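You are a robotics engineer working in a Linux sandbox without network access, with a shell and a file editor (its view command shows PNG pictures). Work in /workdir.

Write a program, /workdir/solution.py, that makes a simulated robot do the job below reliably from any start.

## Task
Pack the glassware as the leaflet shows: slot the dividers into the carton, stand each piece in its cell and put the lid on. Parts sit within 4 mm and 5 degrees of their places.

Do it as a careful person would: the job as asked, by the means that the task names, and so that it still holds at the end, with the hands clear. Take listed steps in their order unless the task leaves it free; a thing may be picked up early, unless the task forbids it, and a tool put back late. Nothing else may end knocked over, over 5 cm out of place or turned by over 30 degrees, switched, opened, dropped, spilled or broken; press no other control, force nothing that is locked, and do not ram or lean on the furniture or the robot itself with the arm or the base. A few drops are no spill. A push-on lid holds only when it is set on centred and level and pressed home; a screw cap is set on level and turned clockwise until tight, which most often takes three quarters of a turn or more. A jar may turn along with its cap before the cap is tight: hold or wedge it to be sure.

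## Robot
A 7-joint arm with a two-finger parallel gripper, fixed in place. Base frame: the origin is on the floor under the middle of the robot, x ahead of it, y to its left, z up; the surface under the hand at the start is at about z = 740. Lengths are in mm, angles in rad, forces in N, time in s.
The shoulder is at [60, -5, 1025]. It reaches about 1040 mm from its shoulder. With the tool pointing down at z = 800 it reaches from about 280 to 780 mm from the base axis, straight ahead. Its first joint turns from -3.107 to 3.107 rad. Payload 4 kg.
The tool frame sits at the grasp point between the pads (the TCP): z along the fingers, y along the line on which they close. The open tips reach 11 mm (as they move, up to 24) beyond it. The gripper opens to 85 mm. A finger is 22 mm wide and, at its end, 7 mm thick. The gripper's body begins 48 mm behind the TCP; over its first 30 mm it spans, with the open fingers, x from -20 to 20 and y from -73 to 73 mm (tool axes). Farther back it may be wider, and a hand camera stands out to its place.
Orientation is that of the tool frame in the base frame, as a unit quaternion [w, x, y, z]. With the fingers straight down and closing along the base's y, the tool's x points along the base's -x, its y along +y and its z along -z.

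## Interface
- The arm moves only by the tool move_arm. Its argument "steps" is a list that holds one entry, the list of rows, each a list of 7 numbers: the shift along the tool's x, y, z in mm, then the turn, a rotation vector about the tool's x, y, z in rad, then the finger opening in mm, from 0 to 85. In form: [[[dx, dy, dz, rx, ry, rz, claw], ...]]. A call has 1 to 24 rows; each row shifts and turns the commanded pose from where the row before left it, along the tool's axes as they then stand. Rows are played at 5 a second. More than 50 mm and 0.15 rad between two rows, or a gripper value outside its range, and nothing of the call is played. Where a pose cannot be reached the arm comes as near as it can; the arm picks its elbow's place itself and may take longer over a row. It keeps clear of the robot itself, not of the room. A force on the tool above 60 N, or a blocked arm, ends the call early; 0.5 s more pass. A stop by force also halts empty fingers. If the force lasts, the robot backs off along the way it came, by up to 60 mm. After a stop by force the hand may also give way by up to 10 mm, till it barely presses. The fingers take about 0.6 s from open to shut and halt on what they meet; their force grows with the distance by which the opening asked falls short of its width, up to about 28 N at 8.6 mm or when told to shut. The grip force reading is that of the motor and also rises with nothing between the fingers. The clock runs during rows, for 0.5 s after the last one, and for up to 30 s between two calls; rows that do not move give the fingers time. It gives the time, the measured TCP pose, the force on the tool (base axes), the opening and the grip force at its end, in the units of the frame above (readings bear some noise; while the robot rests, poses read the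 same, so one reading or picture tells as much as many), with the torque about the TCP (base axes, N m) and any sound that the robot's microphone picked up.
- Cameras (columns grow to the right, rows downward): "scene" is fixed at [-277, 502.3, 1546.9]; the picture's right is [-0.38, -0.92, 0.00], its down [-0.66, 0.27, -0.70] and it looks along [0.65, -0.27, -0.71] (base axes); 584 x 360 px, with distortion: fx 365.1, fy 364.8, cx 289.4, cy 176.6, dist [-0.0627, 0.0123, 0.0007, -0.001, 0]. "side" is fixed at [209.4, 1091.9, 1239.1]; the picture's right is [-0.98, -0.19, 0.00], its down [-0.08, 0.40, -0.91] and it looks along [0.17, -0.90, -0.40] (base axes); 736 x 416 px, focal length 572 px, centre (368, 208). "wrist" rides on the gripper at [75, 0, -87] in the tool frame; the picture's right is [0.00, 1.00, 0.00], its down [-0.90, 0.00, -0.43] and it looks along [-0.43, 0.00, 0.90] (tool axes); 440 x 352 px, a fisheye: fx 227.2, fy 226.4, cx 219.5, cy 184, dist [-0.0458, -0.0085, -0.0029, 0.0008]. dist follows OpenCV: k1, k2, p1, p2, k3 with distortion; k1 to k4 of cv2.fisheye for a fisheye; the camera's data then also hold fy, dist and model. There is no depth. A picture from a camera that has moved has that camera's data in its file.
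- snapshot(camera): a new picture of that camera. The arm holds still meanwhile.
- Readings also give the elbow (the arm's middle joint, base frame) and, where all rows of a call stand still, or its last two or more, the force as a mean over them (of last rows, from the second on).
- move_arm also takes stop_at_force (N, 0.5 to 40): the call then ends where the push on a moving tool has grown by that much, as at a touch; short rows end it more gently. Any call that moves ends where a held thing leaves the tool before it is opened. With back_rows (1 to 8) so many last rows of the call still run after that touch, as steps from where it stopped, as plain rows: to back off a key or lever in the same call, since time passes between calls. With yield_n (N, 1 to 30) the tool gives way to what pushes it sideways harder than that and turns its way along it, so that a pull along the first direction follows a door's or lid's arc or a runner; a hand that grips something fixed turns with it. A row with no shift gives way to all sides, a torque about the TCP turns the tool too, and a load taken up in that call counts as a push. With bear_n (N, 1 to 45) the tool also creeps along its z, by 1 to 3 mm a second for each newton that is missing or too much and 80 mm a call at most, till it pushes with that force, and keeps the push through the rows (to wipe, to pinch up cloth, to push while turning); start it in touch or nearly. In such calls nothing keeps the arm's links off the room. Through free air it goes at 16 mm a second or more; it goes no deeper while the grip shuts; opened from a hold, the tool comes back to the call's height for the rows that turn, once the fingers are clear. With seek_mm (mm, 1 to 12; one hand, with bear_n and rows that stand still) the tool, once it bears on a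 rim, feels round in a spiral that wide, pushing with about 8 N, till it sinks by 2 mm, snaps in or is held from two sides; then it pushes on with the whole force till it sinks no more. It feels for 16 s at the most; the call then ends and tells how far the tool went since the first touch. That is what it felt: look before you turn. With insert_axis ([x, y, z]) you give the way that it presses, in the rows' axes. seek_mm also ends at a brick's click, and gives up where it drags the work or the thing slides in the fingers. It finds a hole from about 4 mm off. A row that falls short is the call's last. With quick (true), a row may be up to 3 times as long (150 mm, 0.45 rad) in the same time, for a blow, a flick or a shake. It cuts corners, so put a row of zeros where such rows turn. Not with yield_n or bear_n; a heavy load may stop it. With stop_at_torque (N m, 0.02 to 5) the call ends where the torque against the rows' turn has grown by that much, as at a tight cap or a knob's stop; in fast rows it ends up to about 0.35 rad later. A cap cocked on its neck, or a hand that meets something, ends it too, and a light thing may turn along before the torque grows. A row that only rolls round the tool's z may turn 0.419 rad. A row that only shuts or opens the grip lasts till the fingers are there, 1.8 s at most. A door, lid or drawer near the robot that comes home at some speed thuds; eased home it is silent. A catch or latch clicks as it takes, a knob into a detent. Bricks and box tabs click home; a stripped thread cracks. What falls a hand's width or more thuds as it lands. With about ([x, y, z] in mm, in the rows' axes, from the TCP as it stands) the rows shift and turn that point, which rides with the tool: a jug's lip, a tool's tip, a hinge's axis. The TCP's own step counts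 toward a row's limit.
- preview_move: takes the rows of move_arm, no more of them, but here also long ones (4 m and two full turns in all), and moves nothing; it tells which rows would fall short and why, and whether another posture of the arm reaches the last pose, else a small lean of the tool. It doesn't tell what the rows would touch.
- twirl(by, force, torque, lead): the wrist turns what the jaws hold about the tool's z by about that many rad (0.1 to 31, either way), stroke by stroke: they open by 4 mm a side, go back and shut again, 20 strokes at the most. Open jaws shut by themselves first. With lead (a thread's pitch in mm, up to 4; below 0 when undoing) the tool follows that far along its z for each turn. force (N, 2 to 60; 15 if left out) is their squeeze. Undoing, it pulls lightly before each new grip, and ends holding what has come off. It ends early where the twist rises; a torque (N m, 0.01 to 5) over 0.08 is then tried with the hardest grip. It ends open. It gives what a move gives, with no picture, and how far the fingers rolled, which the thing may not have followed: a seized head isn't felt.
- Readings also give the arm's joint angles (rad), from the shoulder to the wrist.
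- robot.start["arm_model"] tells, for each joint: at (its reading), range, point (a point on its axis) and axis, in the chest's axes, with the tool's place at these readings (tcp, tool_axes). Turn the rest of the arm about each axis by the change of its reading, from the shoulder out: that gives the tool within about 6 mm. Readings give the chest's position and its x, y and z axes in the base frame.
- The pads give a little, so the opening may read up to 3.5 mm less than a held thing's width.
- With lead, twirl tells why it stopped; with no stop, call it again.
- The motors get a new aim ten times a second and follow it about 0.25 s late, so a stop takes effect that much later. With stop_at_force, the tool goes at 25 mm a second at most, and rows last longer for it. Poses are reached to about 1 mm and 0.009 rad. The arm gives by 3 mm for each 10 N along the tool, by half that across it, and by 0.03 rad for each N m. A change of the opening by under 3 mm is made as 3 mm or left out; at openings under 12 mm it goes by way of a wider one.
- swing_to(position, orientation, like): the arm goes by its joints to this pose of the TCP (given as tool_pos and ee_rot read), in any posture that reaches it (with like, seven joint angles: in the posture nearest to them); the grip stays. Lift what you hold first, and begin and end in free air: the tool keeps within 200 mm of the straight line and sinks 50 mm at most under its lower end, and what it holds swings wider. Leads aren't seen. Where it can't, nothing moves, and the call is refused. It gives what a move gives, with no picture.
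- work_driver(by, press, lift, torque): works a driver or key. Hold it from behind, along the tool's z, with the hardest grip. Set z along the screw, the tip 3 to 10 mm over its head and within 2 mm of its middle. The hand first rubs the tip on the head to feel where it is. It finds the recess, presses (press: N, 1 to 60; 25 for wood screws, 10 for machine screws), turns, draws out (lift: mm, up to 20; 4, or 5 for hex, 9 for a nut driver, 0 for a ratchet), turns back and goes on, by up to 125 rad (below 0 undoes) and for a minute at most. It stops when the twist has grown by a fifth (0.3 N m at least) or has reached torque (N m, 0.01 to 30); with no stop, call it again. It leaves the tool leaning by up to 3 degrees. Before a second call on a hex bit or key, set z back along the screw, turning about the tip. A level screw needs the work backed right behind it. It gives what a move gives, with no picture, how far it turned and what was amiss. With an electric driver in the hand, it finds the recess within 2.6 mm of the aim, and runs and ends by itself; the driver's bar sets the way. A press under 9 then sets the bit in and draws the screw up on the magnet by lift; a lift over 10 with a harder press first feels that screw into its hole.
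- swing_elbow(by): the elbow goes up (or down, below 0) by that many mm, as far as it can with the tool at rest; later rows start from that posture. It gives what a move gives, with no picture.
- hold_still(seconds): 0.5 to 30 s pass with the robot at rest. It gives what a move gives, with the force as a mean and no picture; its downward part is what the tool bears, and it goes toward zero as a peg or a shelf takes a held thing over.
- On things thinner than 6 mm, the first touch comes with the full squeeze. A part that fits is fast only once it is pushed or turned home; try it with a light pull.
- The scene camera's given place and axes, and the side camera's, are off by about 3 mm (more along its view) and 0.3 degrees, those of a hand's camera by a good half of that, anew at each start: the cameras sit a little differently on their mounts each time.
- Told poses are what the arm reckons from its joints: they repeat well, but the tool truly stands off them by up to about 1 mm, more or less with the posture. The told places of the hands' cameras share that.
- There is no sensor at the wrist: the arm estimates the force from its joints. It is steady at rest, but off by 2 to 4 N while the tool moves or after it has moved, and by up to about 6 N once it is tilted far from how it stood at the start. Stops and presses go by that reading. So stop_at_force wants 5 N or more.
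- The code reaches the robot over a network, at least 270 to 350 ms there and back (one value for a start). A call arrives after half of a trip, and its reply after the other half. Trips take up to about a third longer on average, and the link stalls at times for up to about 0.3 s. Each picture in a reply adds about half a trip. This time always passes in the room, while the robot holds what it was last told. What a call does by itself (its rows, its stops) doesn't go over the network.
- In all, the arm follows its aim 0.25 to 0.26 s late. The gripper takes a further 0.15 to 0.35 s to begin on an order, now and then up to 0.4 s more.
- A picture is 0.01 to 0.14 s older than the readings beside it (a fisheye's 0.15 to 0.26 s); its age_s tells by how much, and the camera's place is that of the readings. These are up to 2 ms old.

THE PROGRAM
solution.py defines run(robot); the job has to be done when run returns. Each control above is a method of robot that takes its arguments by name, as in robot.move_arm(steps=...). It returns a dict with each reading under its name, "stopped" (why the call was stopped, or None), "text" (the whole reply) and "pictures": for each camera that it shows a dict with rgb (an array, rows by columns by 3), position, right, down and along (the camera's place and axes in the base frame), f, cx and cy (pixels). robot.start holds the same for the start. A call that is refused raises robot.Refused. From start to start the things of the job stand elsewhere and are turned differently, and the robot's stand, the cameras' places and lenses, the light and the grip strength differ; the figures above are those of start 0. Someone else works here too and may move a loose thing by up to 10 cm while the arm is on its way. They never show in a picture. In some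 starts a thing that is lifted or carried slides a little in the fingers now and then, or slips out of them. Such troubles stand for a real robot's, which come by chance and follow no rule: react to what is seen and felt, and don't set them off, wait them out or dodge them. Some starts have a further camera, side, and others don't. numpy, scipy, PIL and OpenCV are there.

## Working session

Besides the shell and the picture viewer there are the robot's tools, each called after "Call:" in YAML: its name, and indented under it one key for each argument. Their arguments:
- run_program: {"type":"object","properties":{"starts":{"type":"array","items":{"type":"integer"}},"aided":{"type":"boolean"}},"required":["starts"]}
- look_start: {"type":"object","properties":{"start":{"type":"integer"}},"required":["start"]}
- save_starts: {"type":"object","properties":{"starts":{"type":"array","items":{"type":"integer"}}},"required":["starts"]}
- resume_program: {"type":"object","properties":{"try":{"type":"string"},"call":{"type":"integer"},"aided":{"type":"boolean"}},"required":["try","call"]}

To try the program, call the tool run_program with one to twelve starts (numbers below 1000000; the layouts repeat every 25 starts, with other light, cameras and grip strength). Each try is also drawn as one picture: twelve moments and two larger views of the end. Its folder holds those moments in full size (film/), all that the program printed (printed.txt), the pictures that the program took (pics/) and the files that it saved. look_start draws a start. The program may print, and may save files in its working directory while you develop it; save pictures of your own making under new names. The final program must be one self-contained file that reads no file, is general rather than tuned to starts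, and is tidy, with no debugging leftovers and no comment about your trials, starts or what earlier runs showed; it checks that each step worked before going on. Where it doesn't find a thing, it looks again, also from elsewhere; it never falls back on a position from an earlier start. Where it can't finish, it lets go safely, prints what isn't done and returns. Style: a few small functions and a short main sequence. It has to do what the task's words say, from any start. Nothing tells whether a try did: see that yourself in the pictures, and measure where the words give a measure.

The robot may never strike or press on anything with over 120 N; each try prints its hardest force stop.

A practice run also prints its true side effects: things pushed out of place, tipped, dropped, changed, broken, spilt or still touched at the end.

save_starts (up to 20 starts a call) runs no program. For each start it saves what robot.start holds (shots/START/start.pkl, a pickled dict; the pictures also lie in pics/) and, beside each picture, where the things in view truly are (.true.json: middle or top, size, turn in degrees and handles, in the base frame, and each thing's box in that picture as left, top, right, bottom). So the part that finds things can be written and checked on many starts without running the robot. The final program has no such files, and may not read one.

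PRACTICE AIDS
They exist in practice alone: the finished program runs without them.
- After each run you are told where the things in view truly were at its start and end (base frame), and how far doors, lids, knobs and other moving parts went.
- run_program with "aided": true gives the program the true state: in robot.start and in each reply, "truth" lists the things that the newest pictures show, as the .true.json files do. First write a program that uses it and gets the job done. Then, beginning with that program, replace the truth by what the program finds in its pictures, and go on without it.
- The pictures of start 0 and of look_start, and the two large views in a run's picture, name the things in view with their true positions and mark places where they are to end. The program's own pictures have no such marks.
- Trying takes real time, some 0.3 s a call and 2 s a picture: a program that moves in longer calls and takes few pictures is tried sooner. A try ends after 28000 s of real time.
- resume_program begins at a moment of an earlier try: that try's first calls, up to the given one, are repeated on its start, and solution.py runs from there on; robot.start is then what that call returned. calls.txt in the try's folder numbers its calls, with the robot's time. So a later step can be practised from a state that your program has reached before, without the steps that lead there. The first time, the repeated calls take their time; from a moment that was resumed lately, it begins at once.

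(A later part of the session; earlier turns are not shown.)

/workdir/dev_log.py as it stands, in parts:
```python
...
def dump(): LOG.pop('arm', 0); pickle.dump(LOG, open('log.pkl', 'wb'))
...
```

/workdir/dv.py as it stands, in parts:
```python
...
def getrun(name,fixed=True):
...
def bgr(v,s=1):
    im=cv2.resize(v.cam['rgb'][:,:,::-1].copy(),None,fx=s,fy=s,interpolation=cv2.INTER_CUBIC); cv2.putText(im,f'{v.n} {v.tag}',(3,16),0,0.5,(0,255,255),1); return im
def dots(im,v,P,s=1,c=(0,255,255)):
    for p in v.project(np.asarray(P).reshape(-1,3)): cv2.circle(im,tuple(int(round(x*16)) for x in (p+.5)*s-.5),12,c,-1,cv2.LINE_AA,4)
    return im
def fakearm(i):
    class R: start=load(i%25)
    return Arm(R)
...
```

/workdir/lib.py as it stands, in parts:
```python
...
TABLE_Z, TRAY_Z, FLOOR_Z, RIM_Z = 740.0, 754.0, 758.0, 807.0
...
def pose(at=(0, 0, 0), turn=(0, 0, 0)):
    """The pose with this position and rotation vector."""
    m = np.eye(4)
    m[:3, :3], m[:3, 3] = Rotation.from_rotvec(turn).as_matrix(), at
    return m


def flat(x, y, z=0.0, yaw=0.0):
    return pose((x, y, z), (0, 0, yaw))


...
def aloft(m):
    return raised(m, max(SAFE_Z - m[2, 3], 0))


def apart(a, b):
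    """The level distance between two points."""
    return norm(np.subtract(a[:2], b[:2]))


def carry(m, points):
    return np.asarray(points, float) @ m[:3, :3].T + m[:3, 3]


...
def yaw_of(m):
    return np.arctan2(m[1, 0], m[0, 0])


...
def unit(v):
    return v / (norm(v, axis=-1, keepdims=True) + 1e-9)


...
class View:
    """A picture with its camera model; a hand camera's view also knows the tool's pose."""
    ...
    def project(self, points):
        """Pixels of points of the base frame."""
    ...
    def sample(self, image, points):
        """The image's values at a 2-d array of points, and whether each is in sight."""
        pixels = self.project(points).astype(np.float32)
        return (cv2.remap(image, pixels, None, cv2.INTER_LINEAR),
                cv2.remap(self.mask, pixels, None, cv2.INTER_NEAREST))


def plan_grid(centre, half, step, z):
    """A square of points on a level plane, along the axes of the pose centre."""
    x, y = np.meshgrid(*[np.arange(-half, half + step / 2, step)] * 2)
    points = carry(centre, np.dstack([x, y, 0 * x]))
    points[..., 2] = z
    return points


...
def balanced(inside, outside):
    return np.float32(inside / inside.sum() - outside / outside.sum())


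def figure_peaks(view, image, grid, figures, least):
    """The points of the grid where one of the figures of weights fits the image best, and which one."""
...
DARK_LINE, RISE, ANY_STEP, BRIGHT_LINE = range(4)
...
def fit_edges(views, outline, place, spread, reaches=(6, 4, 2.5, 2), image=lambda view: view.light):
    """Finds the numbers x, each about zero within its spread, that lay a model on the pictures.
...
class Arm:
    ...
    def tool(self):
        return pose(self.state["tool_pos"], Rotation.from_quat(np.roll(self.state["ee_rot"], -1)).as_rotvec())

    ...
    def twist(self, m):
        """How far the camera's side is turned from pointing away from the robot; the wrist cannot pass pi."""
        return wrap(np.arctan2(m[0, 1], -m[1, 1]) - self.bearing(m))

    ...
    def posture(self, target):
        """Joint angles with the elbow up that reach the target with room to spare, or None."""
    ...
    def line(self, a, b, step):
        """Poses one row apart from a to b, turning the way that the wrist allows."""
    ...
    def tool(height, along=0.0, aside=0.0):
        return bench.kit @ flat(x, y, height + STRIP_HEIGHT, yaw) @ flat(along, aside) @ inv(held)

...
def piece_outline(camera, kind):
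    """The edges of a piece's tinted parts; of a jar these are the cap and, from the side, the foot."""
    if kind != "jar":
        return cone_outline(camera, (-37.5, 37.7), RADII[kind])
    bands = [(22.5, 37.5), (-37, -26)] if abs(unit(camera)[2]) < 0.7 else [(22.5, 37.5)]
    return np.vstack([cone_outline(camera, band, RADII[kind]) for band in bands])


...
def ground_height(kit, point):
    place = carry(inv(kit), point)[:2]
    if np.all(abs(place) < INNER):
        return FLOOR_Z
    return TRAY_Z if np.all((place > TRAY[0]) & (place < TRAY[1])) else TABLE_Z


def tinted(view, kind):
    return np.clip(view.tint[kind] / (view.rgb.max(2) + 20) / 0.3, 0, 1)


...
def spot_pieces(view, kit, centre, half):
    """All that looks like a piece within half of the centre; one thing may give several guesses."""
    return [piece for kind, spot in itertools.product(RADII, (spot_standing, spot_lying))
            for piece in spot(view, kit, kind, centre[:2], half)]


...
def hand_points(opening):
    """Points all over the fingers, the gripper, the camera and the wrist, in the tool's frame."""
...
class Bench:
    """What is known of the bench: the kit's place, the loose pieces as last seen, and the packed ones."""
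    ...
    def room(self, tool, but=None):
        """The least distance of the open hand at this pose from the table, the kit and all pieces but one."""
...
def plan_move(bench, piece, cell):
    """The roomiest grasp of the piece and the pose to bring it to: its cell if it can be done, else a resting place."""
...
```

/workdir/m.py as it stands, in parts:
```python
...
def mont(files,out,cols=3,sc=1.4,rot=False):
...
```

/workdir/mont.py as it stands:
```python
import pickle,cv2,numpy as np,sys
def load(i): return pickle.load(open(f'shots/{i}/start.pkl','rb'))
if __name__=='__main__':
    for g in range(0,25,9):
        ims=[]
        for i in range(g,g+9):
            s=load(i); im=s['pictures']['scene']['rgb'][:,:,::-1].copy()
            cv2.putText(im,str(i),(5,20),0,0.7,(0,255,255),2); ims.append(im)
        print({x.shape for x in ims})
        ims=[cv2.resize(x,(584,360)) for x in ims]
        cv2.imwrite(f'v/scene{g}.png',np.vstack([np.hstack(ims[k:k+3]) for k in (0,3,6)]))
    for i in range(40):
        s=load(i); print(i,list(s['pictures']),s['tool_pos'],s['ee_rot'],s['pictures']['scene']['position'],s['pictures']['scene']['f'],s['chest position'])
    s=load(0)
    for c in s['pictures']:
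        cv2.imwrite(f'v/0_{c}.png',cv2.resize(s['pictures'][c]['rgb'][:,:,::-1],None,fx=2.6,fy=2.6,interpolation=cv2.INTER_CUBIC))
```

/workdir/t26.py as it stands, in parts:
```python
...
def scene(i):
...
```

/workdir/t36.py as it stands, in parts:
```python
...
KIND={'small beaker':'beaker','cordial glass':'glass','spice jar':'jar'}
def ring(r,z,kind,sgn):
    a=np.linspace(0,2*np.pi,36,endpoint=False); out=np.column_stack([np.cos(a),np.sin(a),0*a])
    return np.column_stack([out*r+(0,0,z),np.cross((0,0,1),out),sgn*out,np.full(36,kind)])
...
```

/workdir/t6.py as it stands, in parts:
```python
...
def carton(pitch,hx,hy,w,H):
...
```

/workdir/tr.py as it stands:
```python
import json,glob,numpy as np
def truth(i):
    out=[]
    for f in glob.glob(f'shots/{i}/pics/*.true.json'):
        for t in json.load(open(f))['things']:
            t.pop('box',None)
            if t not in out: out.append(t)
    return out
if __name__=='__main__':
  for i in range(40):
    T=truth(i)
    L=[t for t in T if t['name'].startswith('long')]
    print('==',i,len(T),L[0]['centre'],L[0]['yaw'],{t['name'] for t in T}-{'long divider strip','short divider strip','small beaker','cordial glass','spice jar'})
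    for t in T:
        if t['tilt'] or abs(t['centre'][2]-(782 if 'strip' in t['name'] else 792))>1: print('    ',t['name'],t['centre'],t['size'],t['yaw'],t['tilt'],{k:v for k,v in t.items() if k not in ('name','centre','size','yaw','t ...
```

```bash
cd /workdir && cat > t37.py <<'EOF'
exec(open('/workdir/t36.py').read().split("VAR=")[0])
def fit0(v,k,g,o):
    x,s=fit_edges([v],o,lambda x,view:g@pose(x[:3]),(5,5,.3),image=lambda v:v.tint[k]); return g[:3,3]+x[:3],s
O={'beaker':{'line':lambda c:ring(21.6,37.7,BRIGHT_LINE,1)},'glass':{'line':lambda c:ring(21.2,37.7,BRIGHT_LINE,1)},
   'jar':{'old':lambda c:piece_outline(c,'jar'),'disc':lambda c:ring(21.2,37.7,RISE,-1)}}
R={}; FP=[]
x, y = np.meshgrid(*[np.arange(-30, 31, 2.0)] * 2)
fig = balanced(abs(np.hypot(x, y) - 20) < 2, abs(np.hypot(x, y) - 27) < 2)
for run in sorted(glob.glob('runs/015_*')):
    L,V=getrun(run[5:]); a,K,F=None,None,None
    T=truth(L['start']%25); t=[t for t in T if t['name'].startswith('long')]
    c=np.mean([x['centre'][:2] for x in t],0); K=flat(*c,0,np.radians(-45))@flat(0,170)
    for v in V[28:110]:
        if v.pose[2,3]<1030: continue
        T=[(KIND[t['name']],np.array(t['centre'])) for t in v.e['truth'] or [] if t['name'] in KIND]
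        grid=plan_grid(flat(*v.tool[:2,3]),200,2,830)
        for k in O:
            for point,_ in figure_peaks(v,tinted(v,k),grid,[fig],0.15):
                g=flat(*point[:2],ground_height(K,point)+38)
                for n,o in O[k].items():
                    p,s=fit0(v,k,g,o); ok=any(kk==k and c[2]>785 and apart(c,p)<6 for kk,c in T)
                    if k=='jar' and not ok and len(v.e['truth'])>=16 and s>.6: FP.append((n,run[9:],v.n,round(s,2),carry(inv(K),p)[:2].round())); continue
                    R.setdefault((k,n,ok,'cell' if g[2,3]>795 else 'free'),[]).append(s)
                    if not ok and s>.62: print('FP',k,n,run[9:],v.n,round(s,2),carry(inv(K),p)[:2].round())
for key in sorted(R):
    r=np.array(R[key]); print(*key,len(r),np.percentile(r,(1,5,15,50,90,99,100)).round(2))
pickle.dump(FP,open('fp.pkl','wb'))
EOF
python3 t37.py | tail -60
```

```text
FP beaker line start120 60 0.82 [-194.   44.]
FP glass line start222 45 0.75 [-363. -225.]
beaker line False cell 26 [0.11 0.11 0.14 0.19 0.25 0.27 0.28]
beaker line False free 552 [0.   0.08 0.14 0.25 0.36 0.46 0.82]
beaker line True cell 31 [0.68 0.76 0.96 1.   1.   1.   1.  ]
beaker line True free 102 [0.52 0.67 0.94 1.   1.   1.   1.  ]
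glass line False cell 58 [0.07 0.11 0.13 0.22 0.3  0.4  0.46]
glass line False free 348 [0.   0.06 0.14 0.25 0.36 0.45 0.75]
glass line True cell 173 [0.46 0.6  0.77 0.94 1.   1.   1.  ]
glass line True free 161 [0.69 0.79 0.86 0.94 1.   1.   1.  ]
jar disc False cell 263 [0.04 0.11 0.19 0.28 0.5  0.58 0.59]
jar disc False free 419 [0.03 0.14 0.19 0.31 0.47 0.58 0.6 ]
jar disc True cell 136 [0.36 0.47 0.61 0.78 0.94 0.99 1.  ]
jar disc True free 76 [0.52 0.67 0.67 0.74 0.85 1.   1.  ]
jar old False cell 244 [0.06 0.09 0.17 0.25 0.41 0.52 0.6 ]
jar old False free 415 [0.04 0.1  0.16 0.26 0.4  0.55 0.6 ]
jar old True cell 152 [0.38 0.57 0.68 0.85 0.95 1.   1.  ]
jar old True free 83 [0.76 0.85 0.9  0.97 1.   1.   1.  ]
```

```bash
cd /workdir && cat > t38.py <<'EOF'
exec(open('/workdir/dv.py').read().split("if __name__")[0])
L,V=getrun('015_start120'); a=fakearm(120); print(a.limits.T)
for n in (58,62,64,65,71):
    v=V[n]; print(n,v.tool[:3,3].round(),'twist %.2f'%a.twist(v.tool),a.posture(v.tool), a.posture(aloft(v.tool)))
K=flat(629.5,177.5,0,-np.pi/4)
F=Bench(a); F.kit=K
v=V[71]; c=[t for t in v.e['truth'] if 'glass' in t['name'] and t['centre'][2]<770][0]; print(c)
p=max(spot_pieces(V[70],K,np.array(c['centre']),100),key=lambda p:p.trust); F.loose=[p]
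g,pl=plan_move(F,p,None); T=pl@g; print(inv(K)@pl, a.twist(T), a.posture(T), a.posture(aloft(T)))
for yaw in range(0,360,30):
    T=K@flat(0,-175,792,np.radians(yaw))@g; print(yaw,'%.2f'%a.twist(T),'room %.0f'%F.room(T,p),a.posture(T),a.posture(aloft(T)))
m.mont([bgr(V[i]) for i in (59,60,61,71)],'v/a.png',4,1)
EOF
python3 t38.py; grep "^584.*SHORT" runs/015_start120/notes.txt
```

```text
[[-3.054 -2.199 -3.054  0.035 -3.054 -2.042 -3.054]
 [ 3.054  2.199  3.054  2.531  3.054  2.042  3.054]]
58 [599. 506. 826.] twist -0.10 [ 0.767  1.105  0.022  0.736  0.001  1.105 -0.109] [ 0.766  1.045  0.024  0.518 -0.002  1.382 -0.105]
62 [508.  50. 936.] twist -0.90 [ 0.293  0.376  0.091  1.793  0.179  0.871 -1.103] [ 0.293  0.376  0.091  1.793  0.179  0.871 -1.103]
64 [512.  46. 840.] twist -0.90 [-0.155  0.786 -0.133  1.478 -0.19   1.187 -0.654] [-0.15   0.661 -0.127  1.371 -0.197  1.413 -0.7  ]
65 [500.  47. 935.] twist 0.68 [-1.392  1.289 -1.401  2.364 -0.657 -0.16   2.094] [-1.392  1.289 -1.401  2.364 -0.657 -0.16   2.094]
71 [160. 471. 826.] twist 1.00 [ 1.4    0.851 -0.255  1.412  0.486  1.244  0.521] [ 1.4    0.712 -0.262  1.293  0.431  1.478  0.623]
{'name': 'cordial glass', 'centre': [167.0, 464.0, 762.0], 'size': [46.0, 46.0, 76.0], 'yaw': -134.0, 'tilt': 89, 'foot_top_z': [733.0, 791.0]}
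[[   0.   -1.    0.    0.]
 [   1.    0.    0. -175.]
 [   0.    0.    1.  792.]
 [   0.    0.    0.    1.]] 0.6781396486630396 [-1.34   1.59  -1.072  2.321  0.097 -0.253  1.747] [-1.391  1.294 -1.404  2.371 -0.637 -0.173  2.072]
0 -0.92 room 17 [ 1.4    1.242  0.794  2.149  1.181  0.432 -2.954] [ 1.388  0.803  0.804  2.193  1.182  0.685 -2.632]
30 -0.39 room 27 None None
60 0.15 room 24 None None
90 0.68 room 24 [-1.34   1.59  -1.072  2.321  0.097 -0.253  1.747] [-1.391  1.294 -1.404  2.371 -0.637 -0.173  2.072]
120 1.21 room 24 [-1.017  1.242 -0.7    1.844 -0.641  0.749  2.491] [-0.968  0.867 -0.625  1.884 -0.829  1.002  2.411]
150 1.73 room 27 [-0.621  1.242 -0.39   1.333 -0.517  1.418  2.475] [-0.618  0.99  -0.38   1.37  -0.605  1.577  2.359]
180 2.25 room 17 [-0.338  1.412 -0.324  0.786 -0.324  1.942  2.51 ] None
210 2.77 room -8 None None
240 -3.00 room -18 None None
270 -2.49 room -18 None None
300 -1.97 room -18 [ 0.717  1.287  0.322  1.105  0.454  1.668 -2.484] [ 0.719  1.056  0.322  1.145  0.538  1.812 -2.372]
330 -1.45 room -8 [ 1.056  1.173  0.517  1.64   0.612  1.091 -2.483] [ 1.029  0.875  0.474  1.675  0.731  1.288 -2.375]
584 v72 SHORT [32.1 2.1 -10.4 | 5 -8 1] None F [3.5, -2.2, 3.2] w 42.8 out of reach, approached as far as the arm can: row 3 (row 3: joint 6, 7 at its end (1 is at the shoulder); short by 5.0 mm and 0.017 rad)
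```

View /workdir/v/a.png

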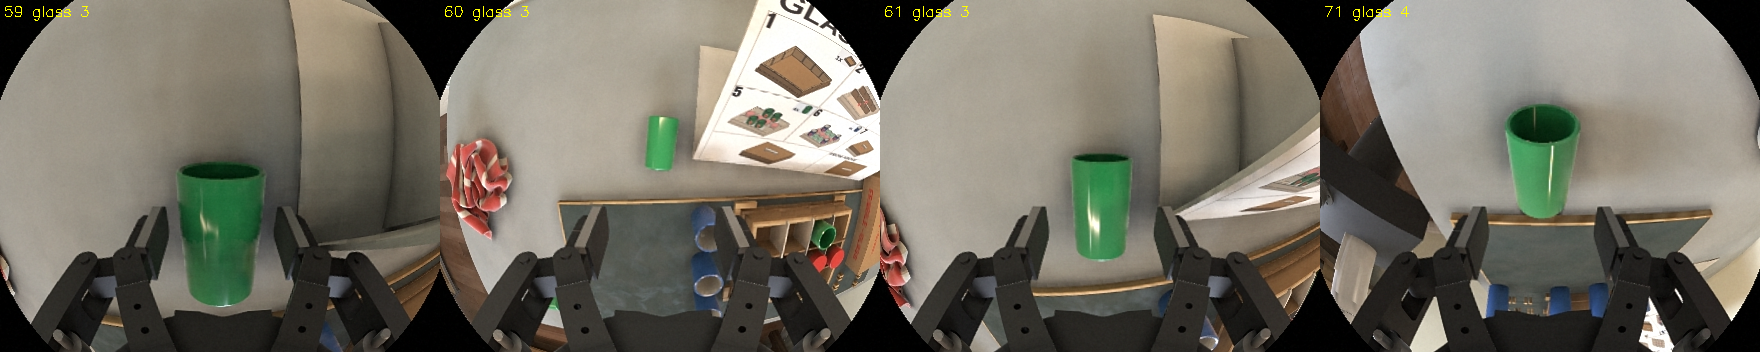

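```bash
cd /workdir && cat > t39.py <<'EOF'
exec(open('/workdir/t26.py').read().split("if __name__=='__main__':\n  for")[0])
ims=[]
for i in (20,8,3,13,0,1):
    a,K,F=scene(i); S=load(i); v=View(S['pictures']['scene']); v.n=i; v.tag=''
    im=bgr(v,3)
    for u in range(-300,301,100):
        for w in (200,300): dots(im,v,carry(K,[(u,w,740)]),3,(255,0,255) if u else (255,0,0))
    c=v.project(carry(K,(-80,200,800)))*3; x0,y0=int(c[0]-280),int(max(c[1]-230,0))
    ims.append(im[y0:y0+420,max(x0,0):max(x0,0)+560])
m.mont(ims,'v/a.png',3,1)
EOF
python3 t39.py
```

```text
(no output)
```

View /workdir/v/a.png

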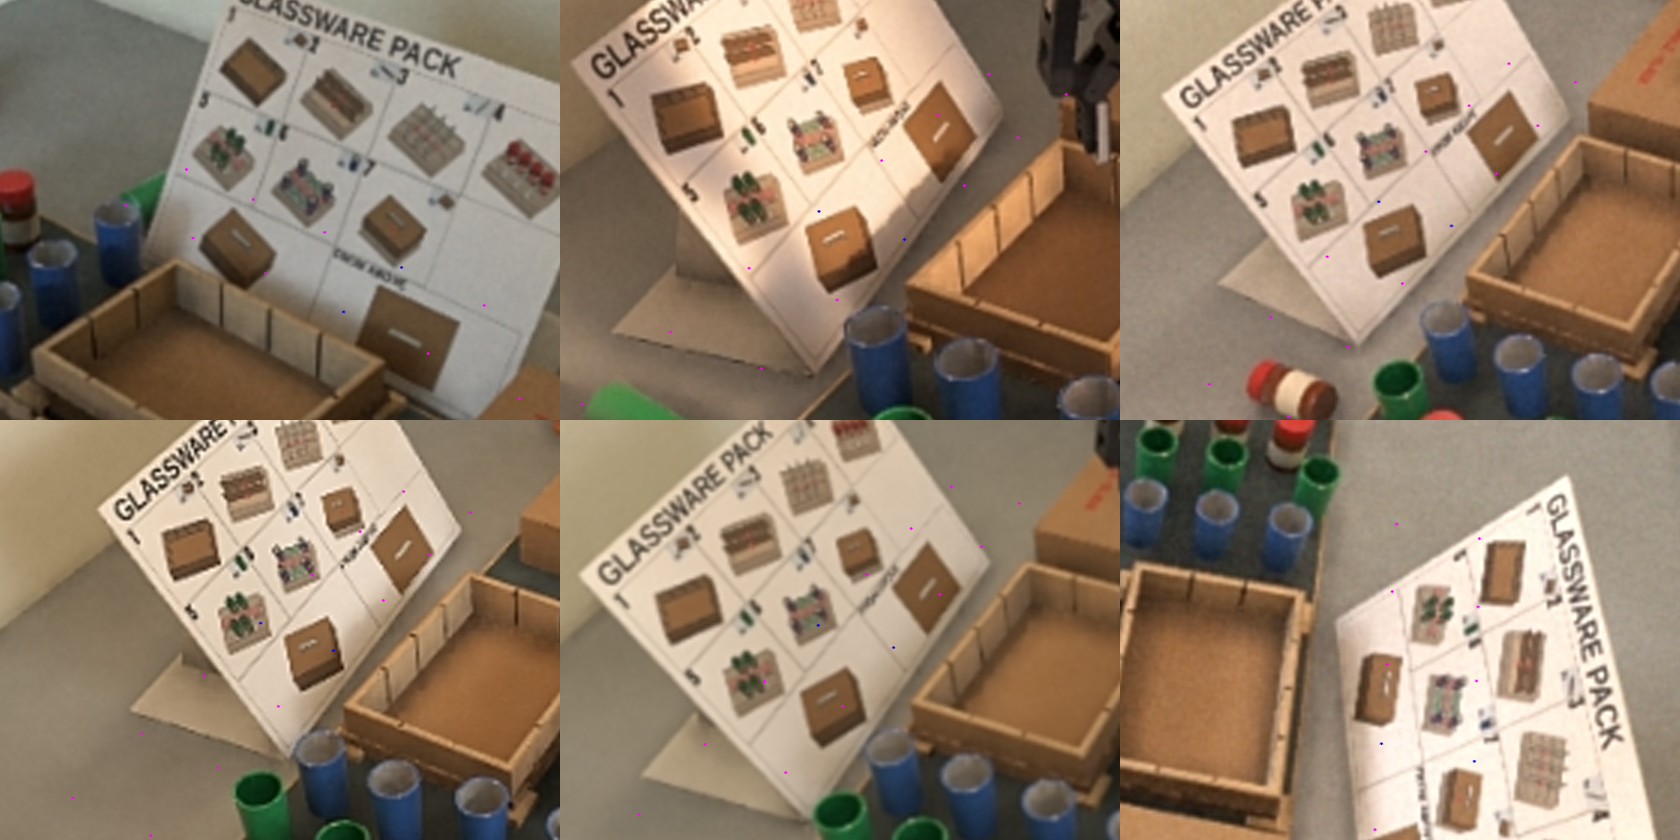

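```bash
cd /workdir && cat > t40.py <<'EOF'
exec(open('/workdir/t26.py').read().split("if __name__=='__main__':\n  for")[0])
ims=[]
for i in range(25):
    a,K,F=scene(i); S=load(i); v=View(S['pictures']['scene'])
    x,y=np.meshgrid(np.arange(-640,300,2.5),np.arange(400,-260,-2.5)); g=carry(K,np.dstack([x,y,0*x+742]))
    im=cv2.remap(v.cam['rgb'][:,:,::-1].copy(),v.project(g).astype(np.float32),None,cv2.INTER_CUBIC)
    for u in (-200,200): cv2.line(im,(int((u+640)/2.5),60),(int((u+640)/2.5),120),(0,255,255),1)
    cv2.line(im,(int(440/2.5),100),(int(840/2.5),100),(0,255,255),1)
    cv2.putText(im,str(i),(3,16),0,.6,(0,255,255),2); ims.append(im)
m.mont(ims,'v/a.png',5,1)
EOF
python3 t40.py
```

```text
(no output)
```

View /workdir/v/a.png

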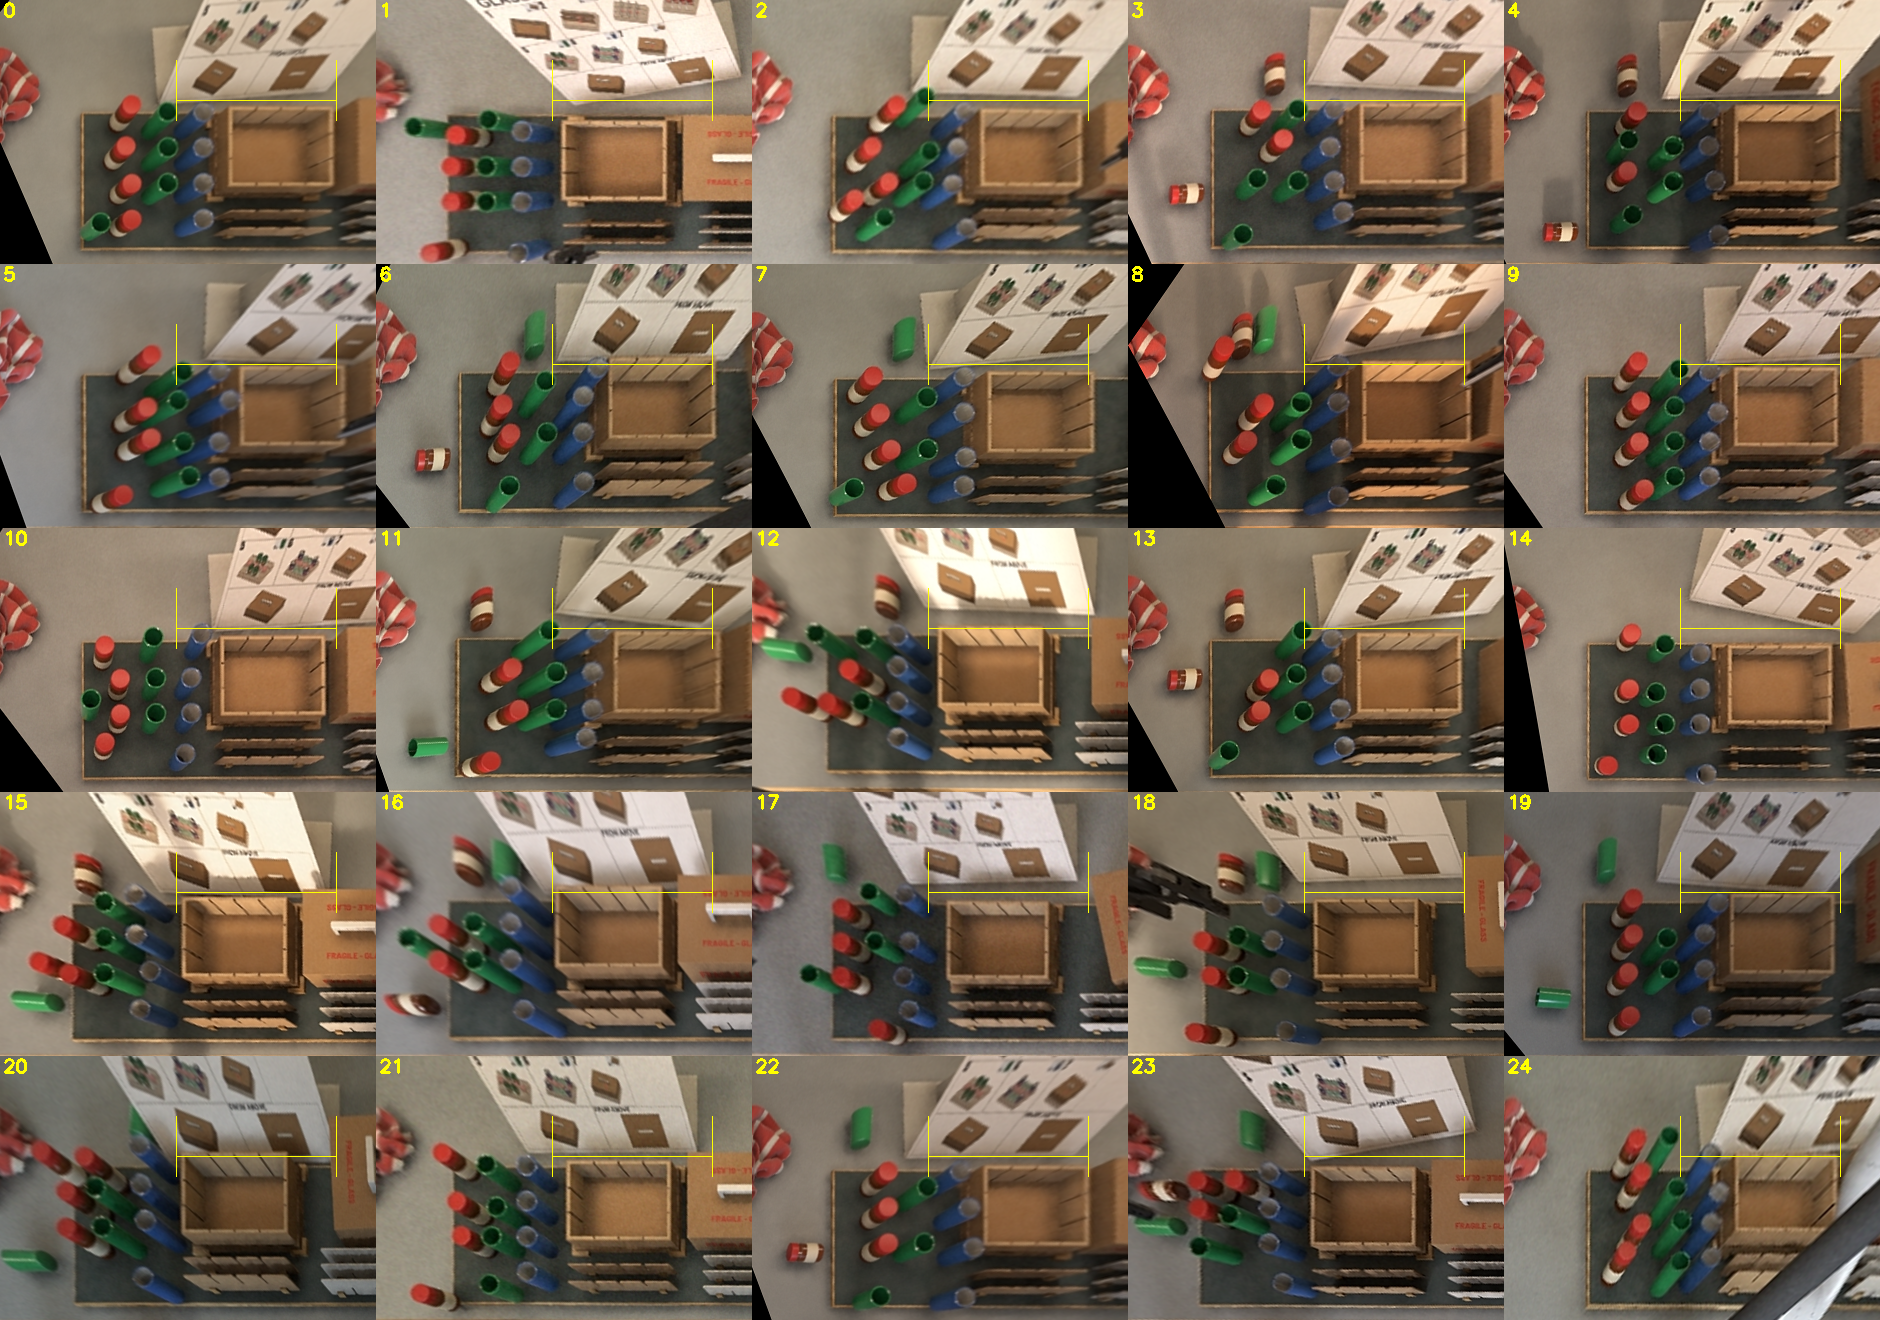

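```bash
cd /workdir && cat > t41.py <<'EOF'
exec(open('/workdir/dv.py').read().split("if __name__")[0])
L,V=getrun('015_start120'); K=flat(629.5,177.5,0,-np.pi/4)
m.mont([bgr(V[i],2) for i in (57,33,58,59)],'v/a.png',2,1)
print(inv(K)@V[59].tool)
EOF
python3 t41.py
```

```text
[[   0.132    0.991    0.025 -253.427]
 [   0.972   -0.134    0.194  210.859]
 [   0.196   -0.001   -0.981  775.5  ]
 [   0.       0.       0.       1.   ]]
```

View /workdir/v/a.png

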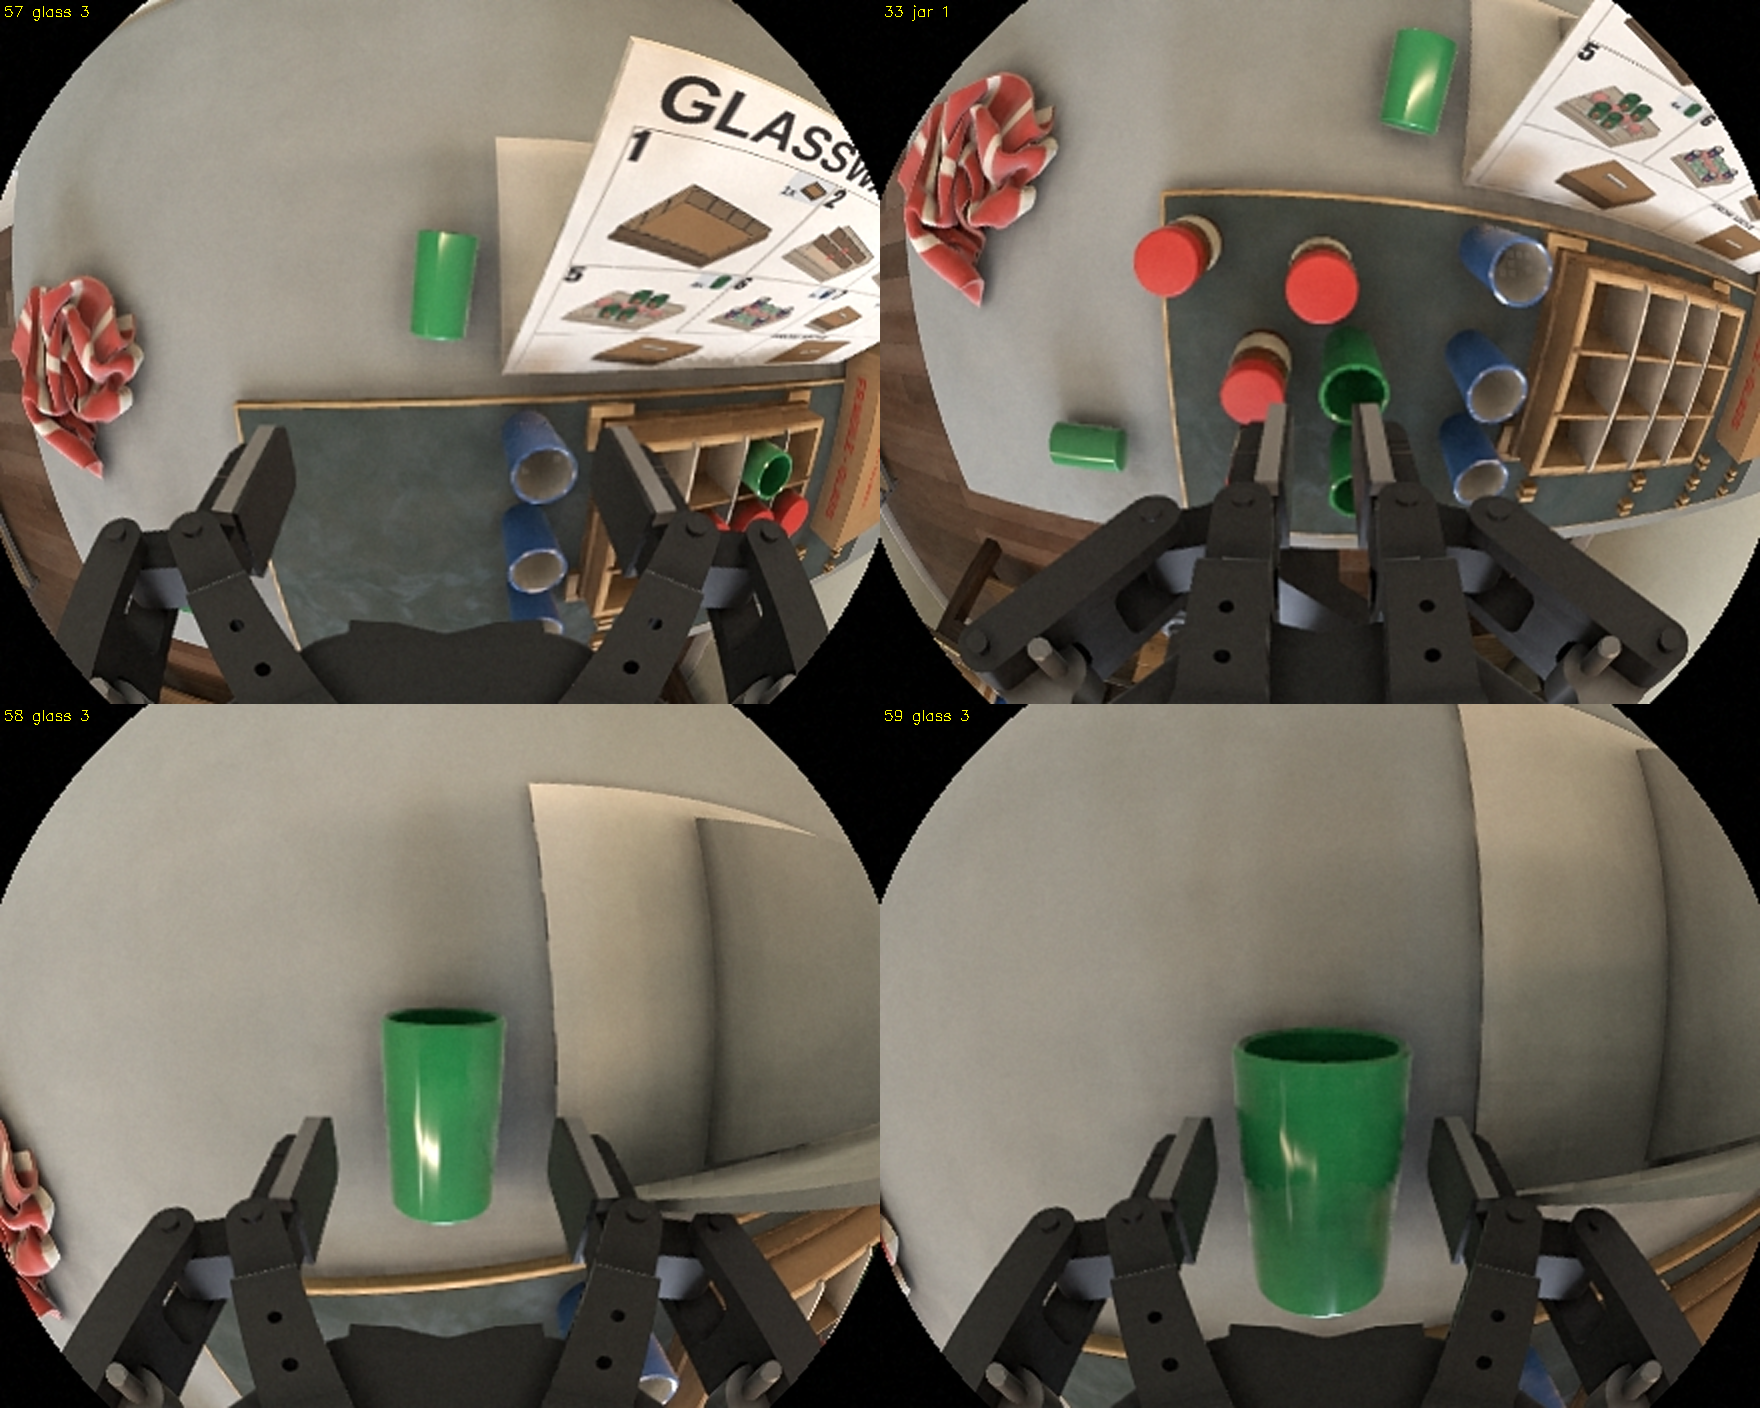

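```bash
cd /workdir && cat > t42.py <<'EOF'
exec(open('/workdir/dv.py').read().split("if __name__")[0])
L,V=getrun('015_start120'); K=flat(629.5,177.5,0,-np.pi/4)
def ground(v,px,z=742): return least_squares(lambda q:v.project(carry(K,(*q,z)))-px,(-200,150)).x
a=ground(V[57],(252,186)); b=ground(V[57],(420,181)); f=ground(V[57],(248.5,69.5)); print(a,b,f,ground(V[33],(293.5,92.5)))
d=unit(b-a); n=np.array([-d[1],d[0]])
r=least_squares(lambda q:V[57].project(carry(K,(*(a+n*q[0]),q[1])))-(316,19),(150,1000)); print(r.x,r.fun)
P=carry(inv(K)@V[59].tool,hand_points(62)); Q=np.column_stack([(P[:,:2]-a)@d,(P[:,:2]-a)@n,P[:,2]-742])
t=np.arctan2(r.x[0],r.x[1]-742); off=Q[:,1]*np.cos(t)-Q[:,2]*np.sin(t); print(np.degrees(t))
i=np.argsort(-Q[:,0])[:12]; print(np.column_stack([Q[i],off[i]]).round())
EOF
python3 t42.py
```

```text
[-205.667  133.322] [226.357 132.533] [-207.717  323.747] [-204.777  132.177]
[155.517 997.342] [-0.  0.]
31.343683903434425
[[ 18.  79.  84.  24.]
 [ 18.  77.  94.  17.]
 [ 17.  75. 104.  10.]
 [ 17.  73. 114.   3.]
 [ 16.  66.  82.  14.]
 [ 16.  64.  92.   7.]
 [ 16.  62. 101.   0.]
 [ 15.  60. 111.  -6.]
 [ 14.  53.  79.   4.]
 [ 14.  51.  89.  -3.]
 [ 14.  49.  99.  -9.]
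 [ 14.  47. 109. -16.]]
```

```bash
cd /workdir && cat > t43.py <<'EOF'
exec(open('/workdir/dv.py').read().split("if __name__")[0])
LEAFLET=(430.0,300.0); LEAFLET_LEAN=0.547
def spot_leaflet(view, kit):
    """The pose of the lower left corner of the leaflet, a pale board that leans back behind the carton."""
    inside = [(5, 0, k) for k in range(10, 200, 10)] + [(k, 0, 5) for k in range(10, 200, 10)]
    outside = [(x - 12 * (x == 5), 0, z - 12 * (z == 5)) for x, _, z in inside]
    rims = carry(pose(turn=(-LEAFLET_LEAN, 0, 0)), [inside, outside])
    corners = plan_grid(kit @ flat(-190, 170), 100, 4, TABLE_Z + 2).reshape(-1, 1, 3)
    pale, yaws, scores = np.log(view.rgb[..., 2] + 10), yaw_of(kit) + np.arange(-0.36, 0.37, 0.04), []
    for yaw in yaws:
        (a, seen_a), (b, seen_b) = (view.sample(pale, corners + carry(flat(0, 0, yaw=yaw), rim)) for rim in rims)
        scores.append((np.clip(a - b, -0.2, 0.2) * seen_a * seen_b).mean(1))
    turn, corner = np.unravel_index(np.argmax(scores), np.shape(scores))
    return flat(*corners[corner, 0], yaws[turn]), np.max(scores)
ims=[]
for run in sorted(glob.glob('runs/015_*'))+sorted(glob.glob('runs/014_*')):
    L,V=getrun(run[5:]); T=truth(L['start']%25); t=[t for t in T if t['name'].startswith('long')]
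    K=flat(*np.mean([x['centre'][:2] for x in t],0),0,np.radians(-45))@flat(0,170)
    vs=[v for v in V if v.pose[2,3]>1040 and v.n>25]; v=min(vs,key=lambda v:apart(carry(inv(K),v.tool[:3,3]),(-240,110)))
    t0=time.time(); P,s=spot_leaflet(v,K); print(run,v.n,carry(inv(K),v.tool[:3,3]).round(),(inv(K)@P)[:2,3].round(),'%.2f %.3f %.1fs'%(yaw_of(inv(K)@P),s,time.time()-t0))
    im=bgr(v); B=P@pose(turn=(-LEAFLET_LEAN,0,0)); dots(im,v,carry(B,[(0,0,k) for k in range(0,301,10)]+[(k,0,0) for k in range(0,431,10)]),1,(255,0,255)); ims.append(im)
m.mont(ims,'v/a.png',4,1)
EOF
python3 t43.py
```

```text
runs/015_start103 33 [-260.   90.  999.] [-202.  178.] -0.04 0.189 0.3s
runs/015_start117 248 [-260.  112. 1000.] [-254.  166.] 0.04 0.195 0.3s
runs/015_start120 32 [-260.  109.  999.] [-210.  134.] -0.00 0.200 0.2s
runs/015_start123 36 [-262.   93.  999.] [-174.  138.] 0.20 0.196 0.3s
runs/015_start222 32 [-258.   94.  999.] [-258.  150.] -0.00 0.200 0.2s
runs/015_start305 40 [-258.   94. 1000.] [-130.  154.] -0.04 0.200 0.2s
runs/015_start408 33 [-258.   91.  999.] [-186.  142.] 0.16 0.200 0.2s
runs/015_start519 37 [-262.  108. 1000.] [-258.  174.] -0.08 0.189 0.2s
runs/014_start102 58 [-266.   71.  997.] [-242.  182.] -0.04 0.189 0.2s
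runs/014_start113 80 [-260.   82. 1000.] [-154.  138.] 0.12 0.190 0.2sTraceback (most recent call last):
  File "/workdir/t43.py", line 19, in <module>
    vs=[v for v in V if v.pose[2,3]>1040 and v.n>25]; v=min(vs,key=lambda v:apart(carry(inv(K),v.tool[:3,3]),(-240,110)))
                                                        ~~~^^^^^^^^^^^^^^^^^^^^^^^^^^^^^^^^^^^^^^^^^^^^^^^^^^^^^^^^^^^^^^
ValueError: min() iterable argument is empty
```

View /workdir/v/a.png

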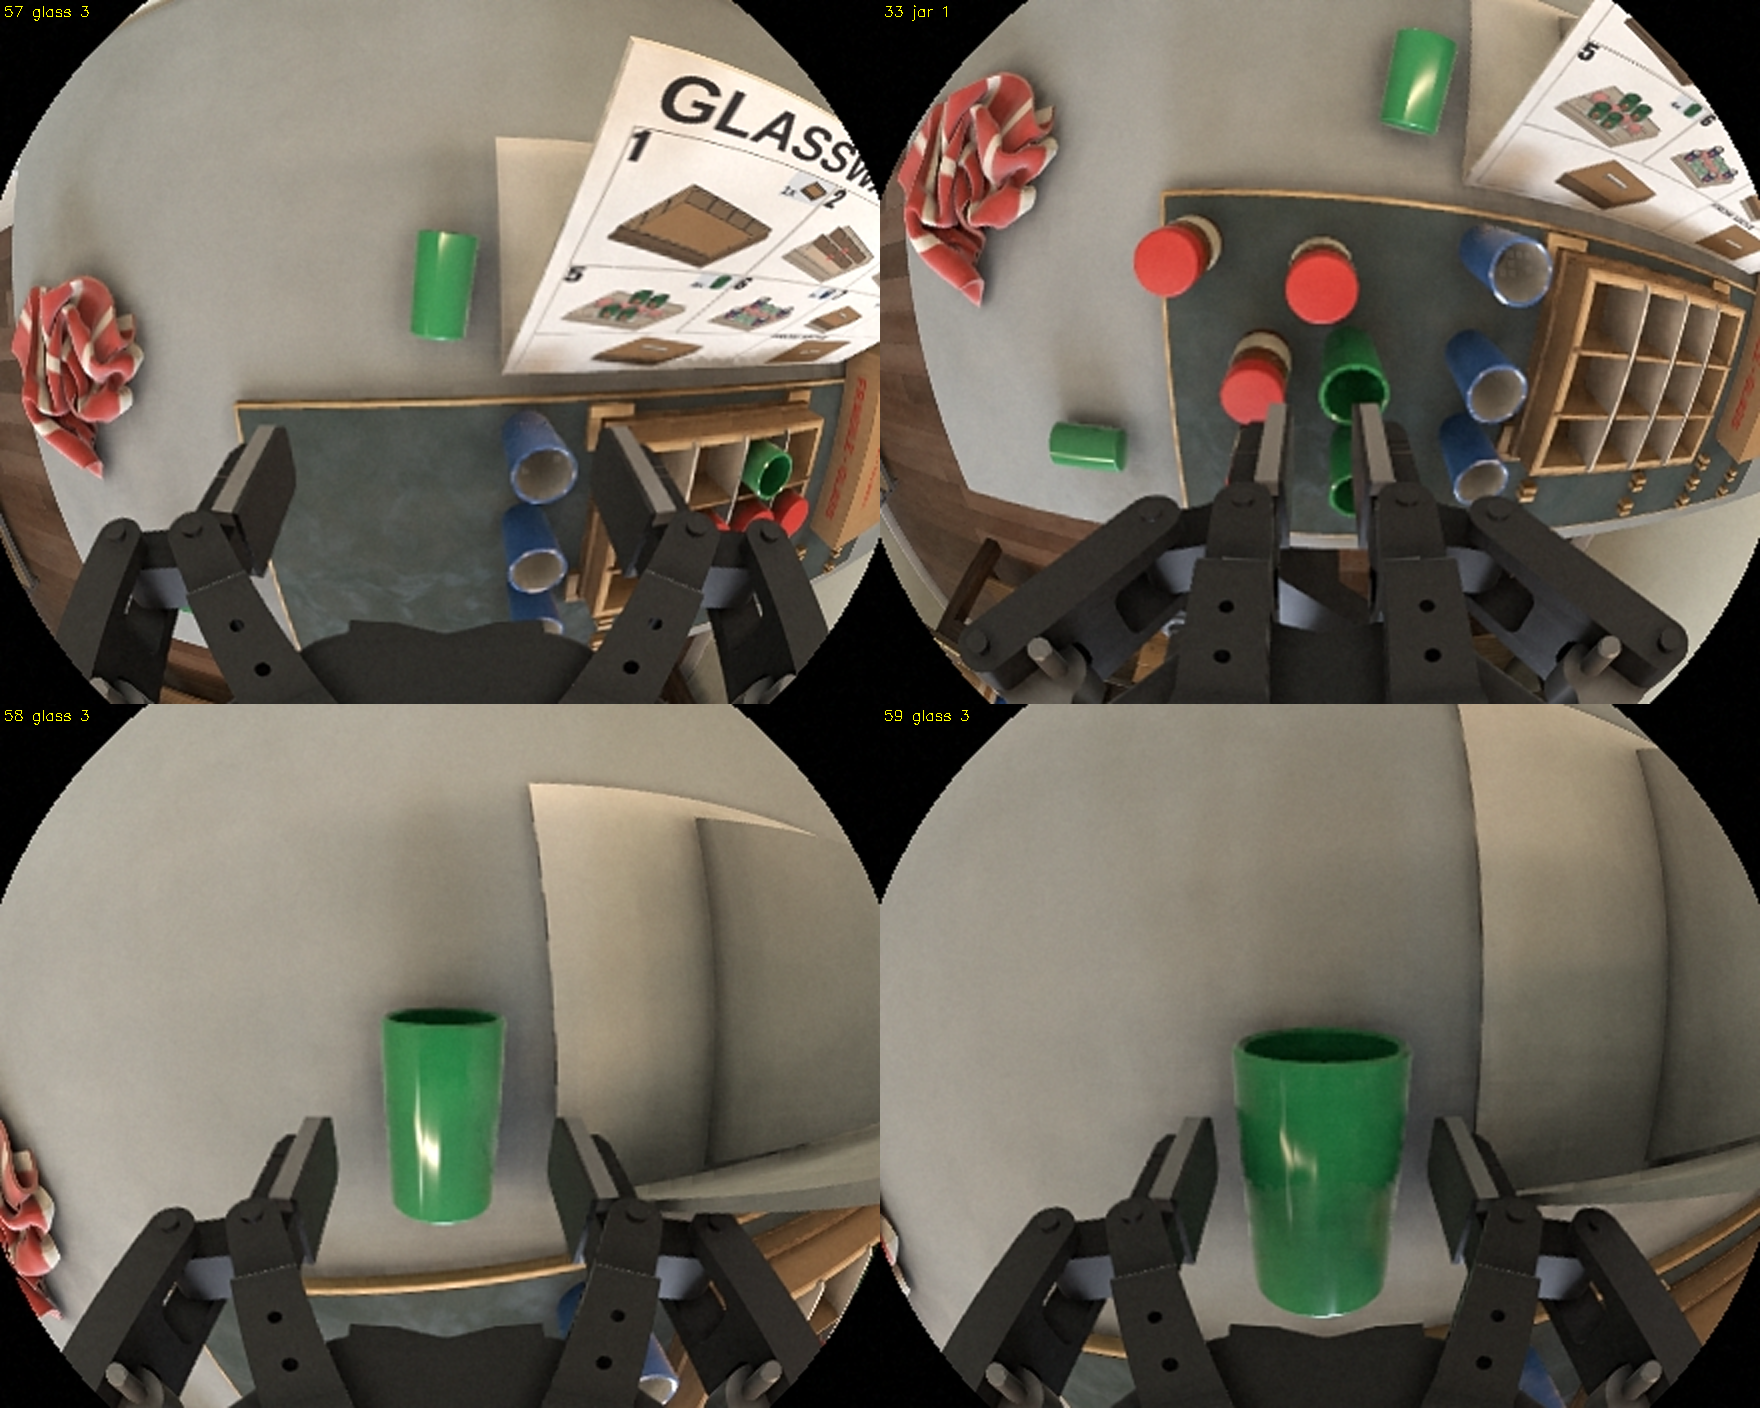

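```bash
cd /workdir && sed -i "s/+sorted(glob.glob('runs\/014_\*'))/+['runs\/014_start102','runs\/014_start113']/; s/m.mont(ims,'v\/a.png',4,1)/m.mont(ims,'v\/a.png',5,0.75)/" t43.py && python3 t43.py >/dev/null
```

```text
(no output)
```

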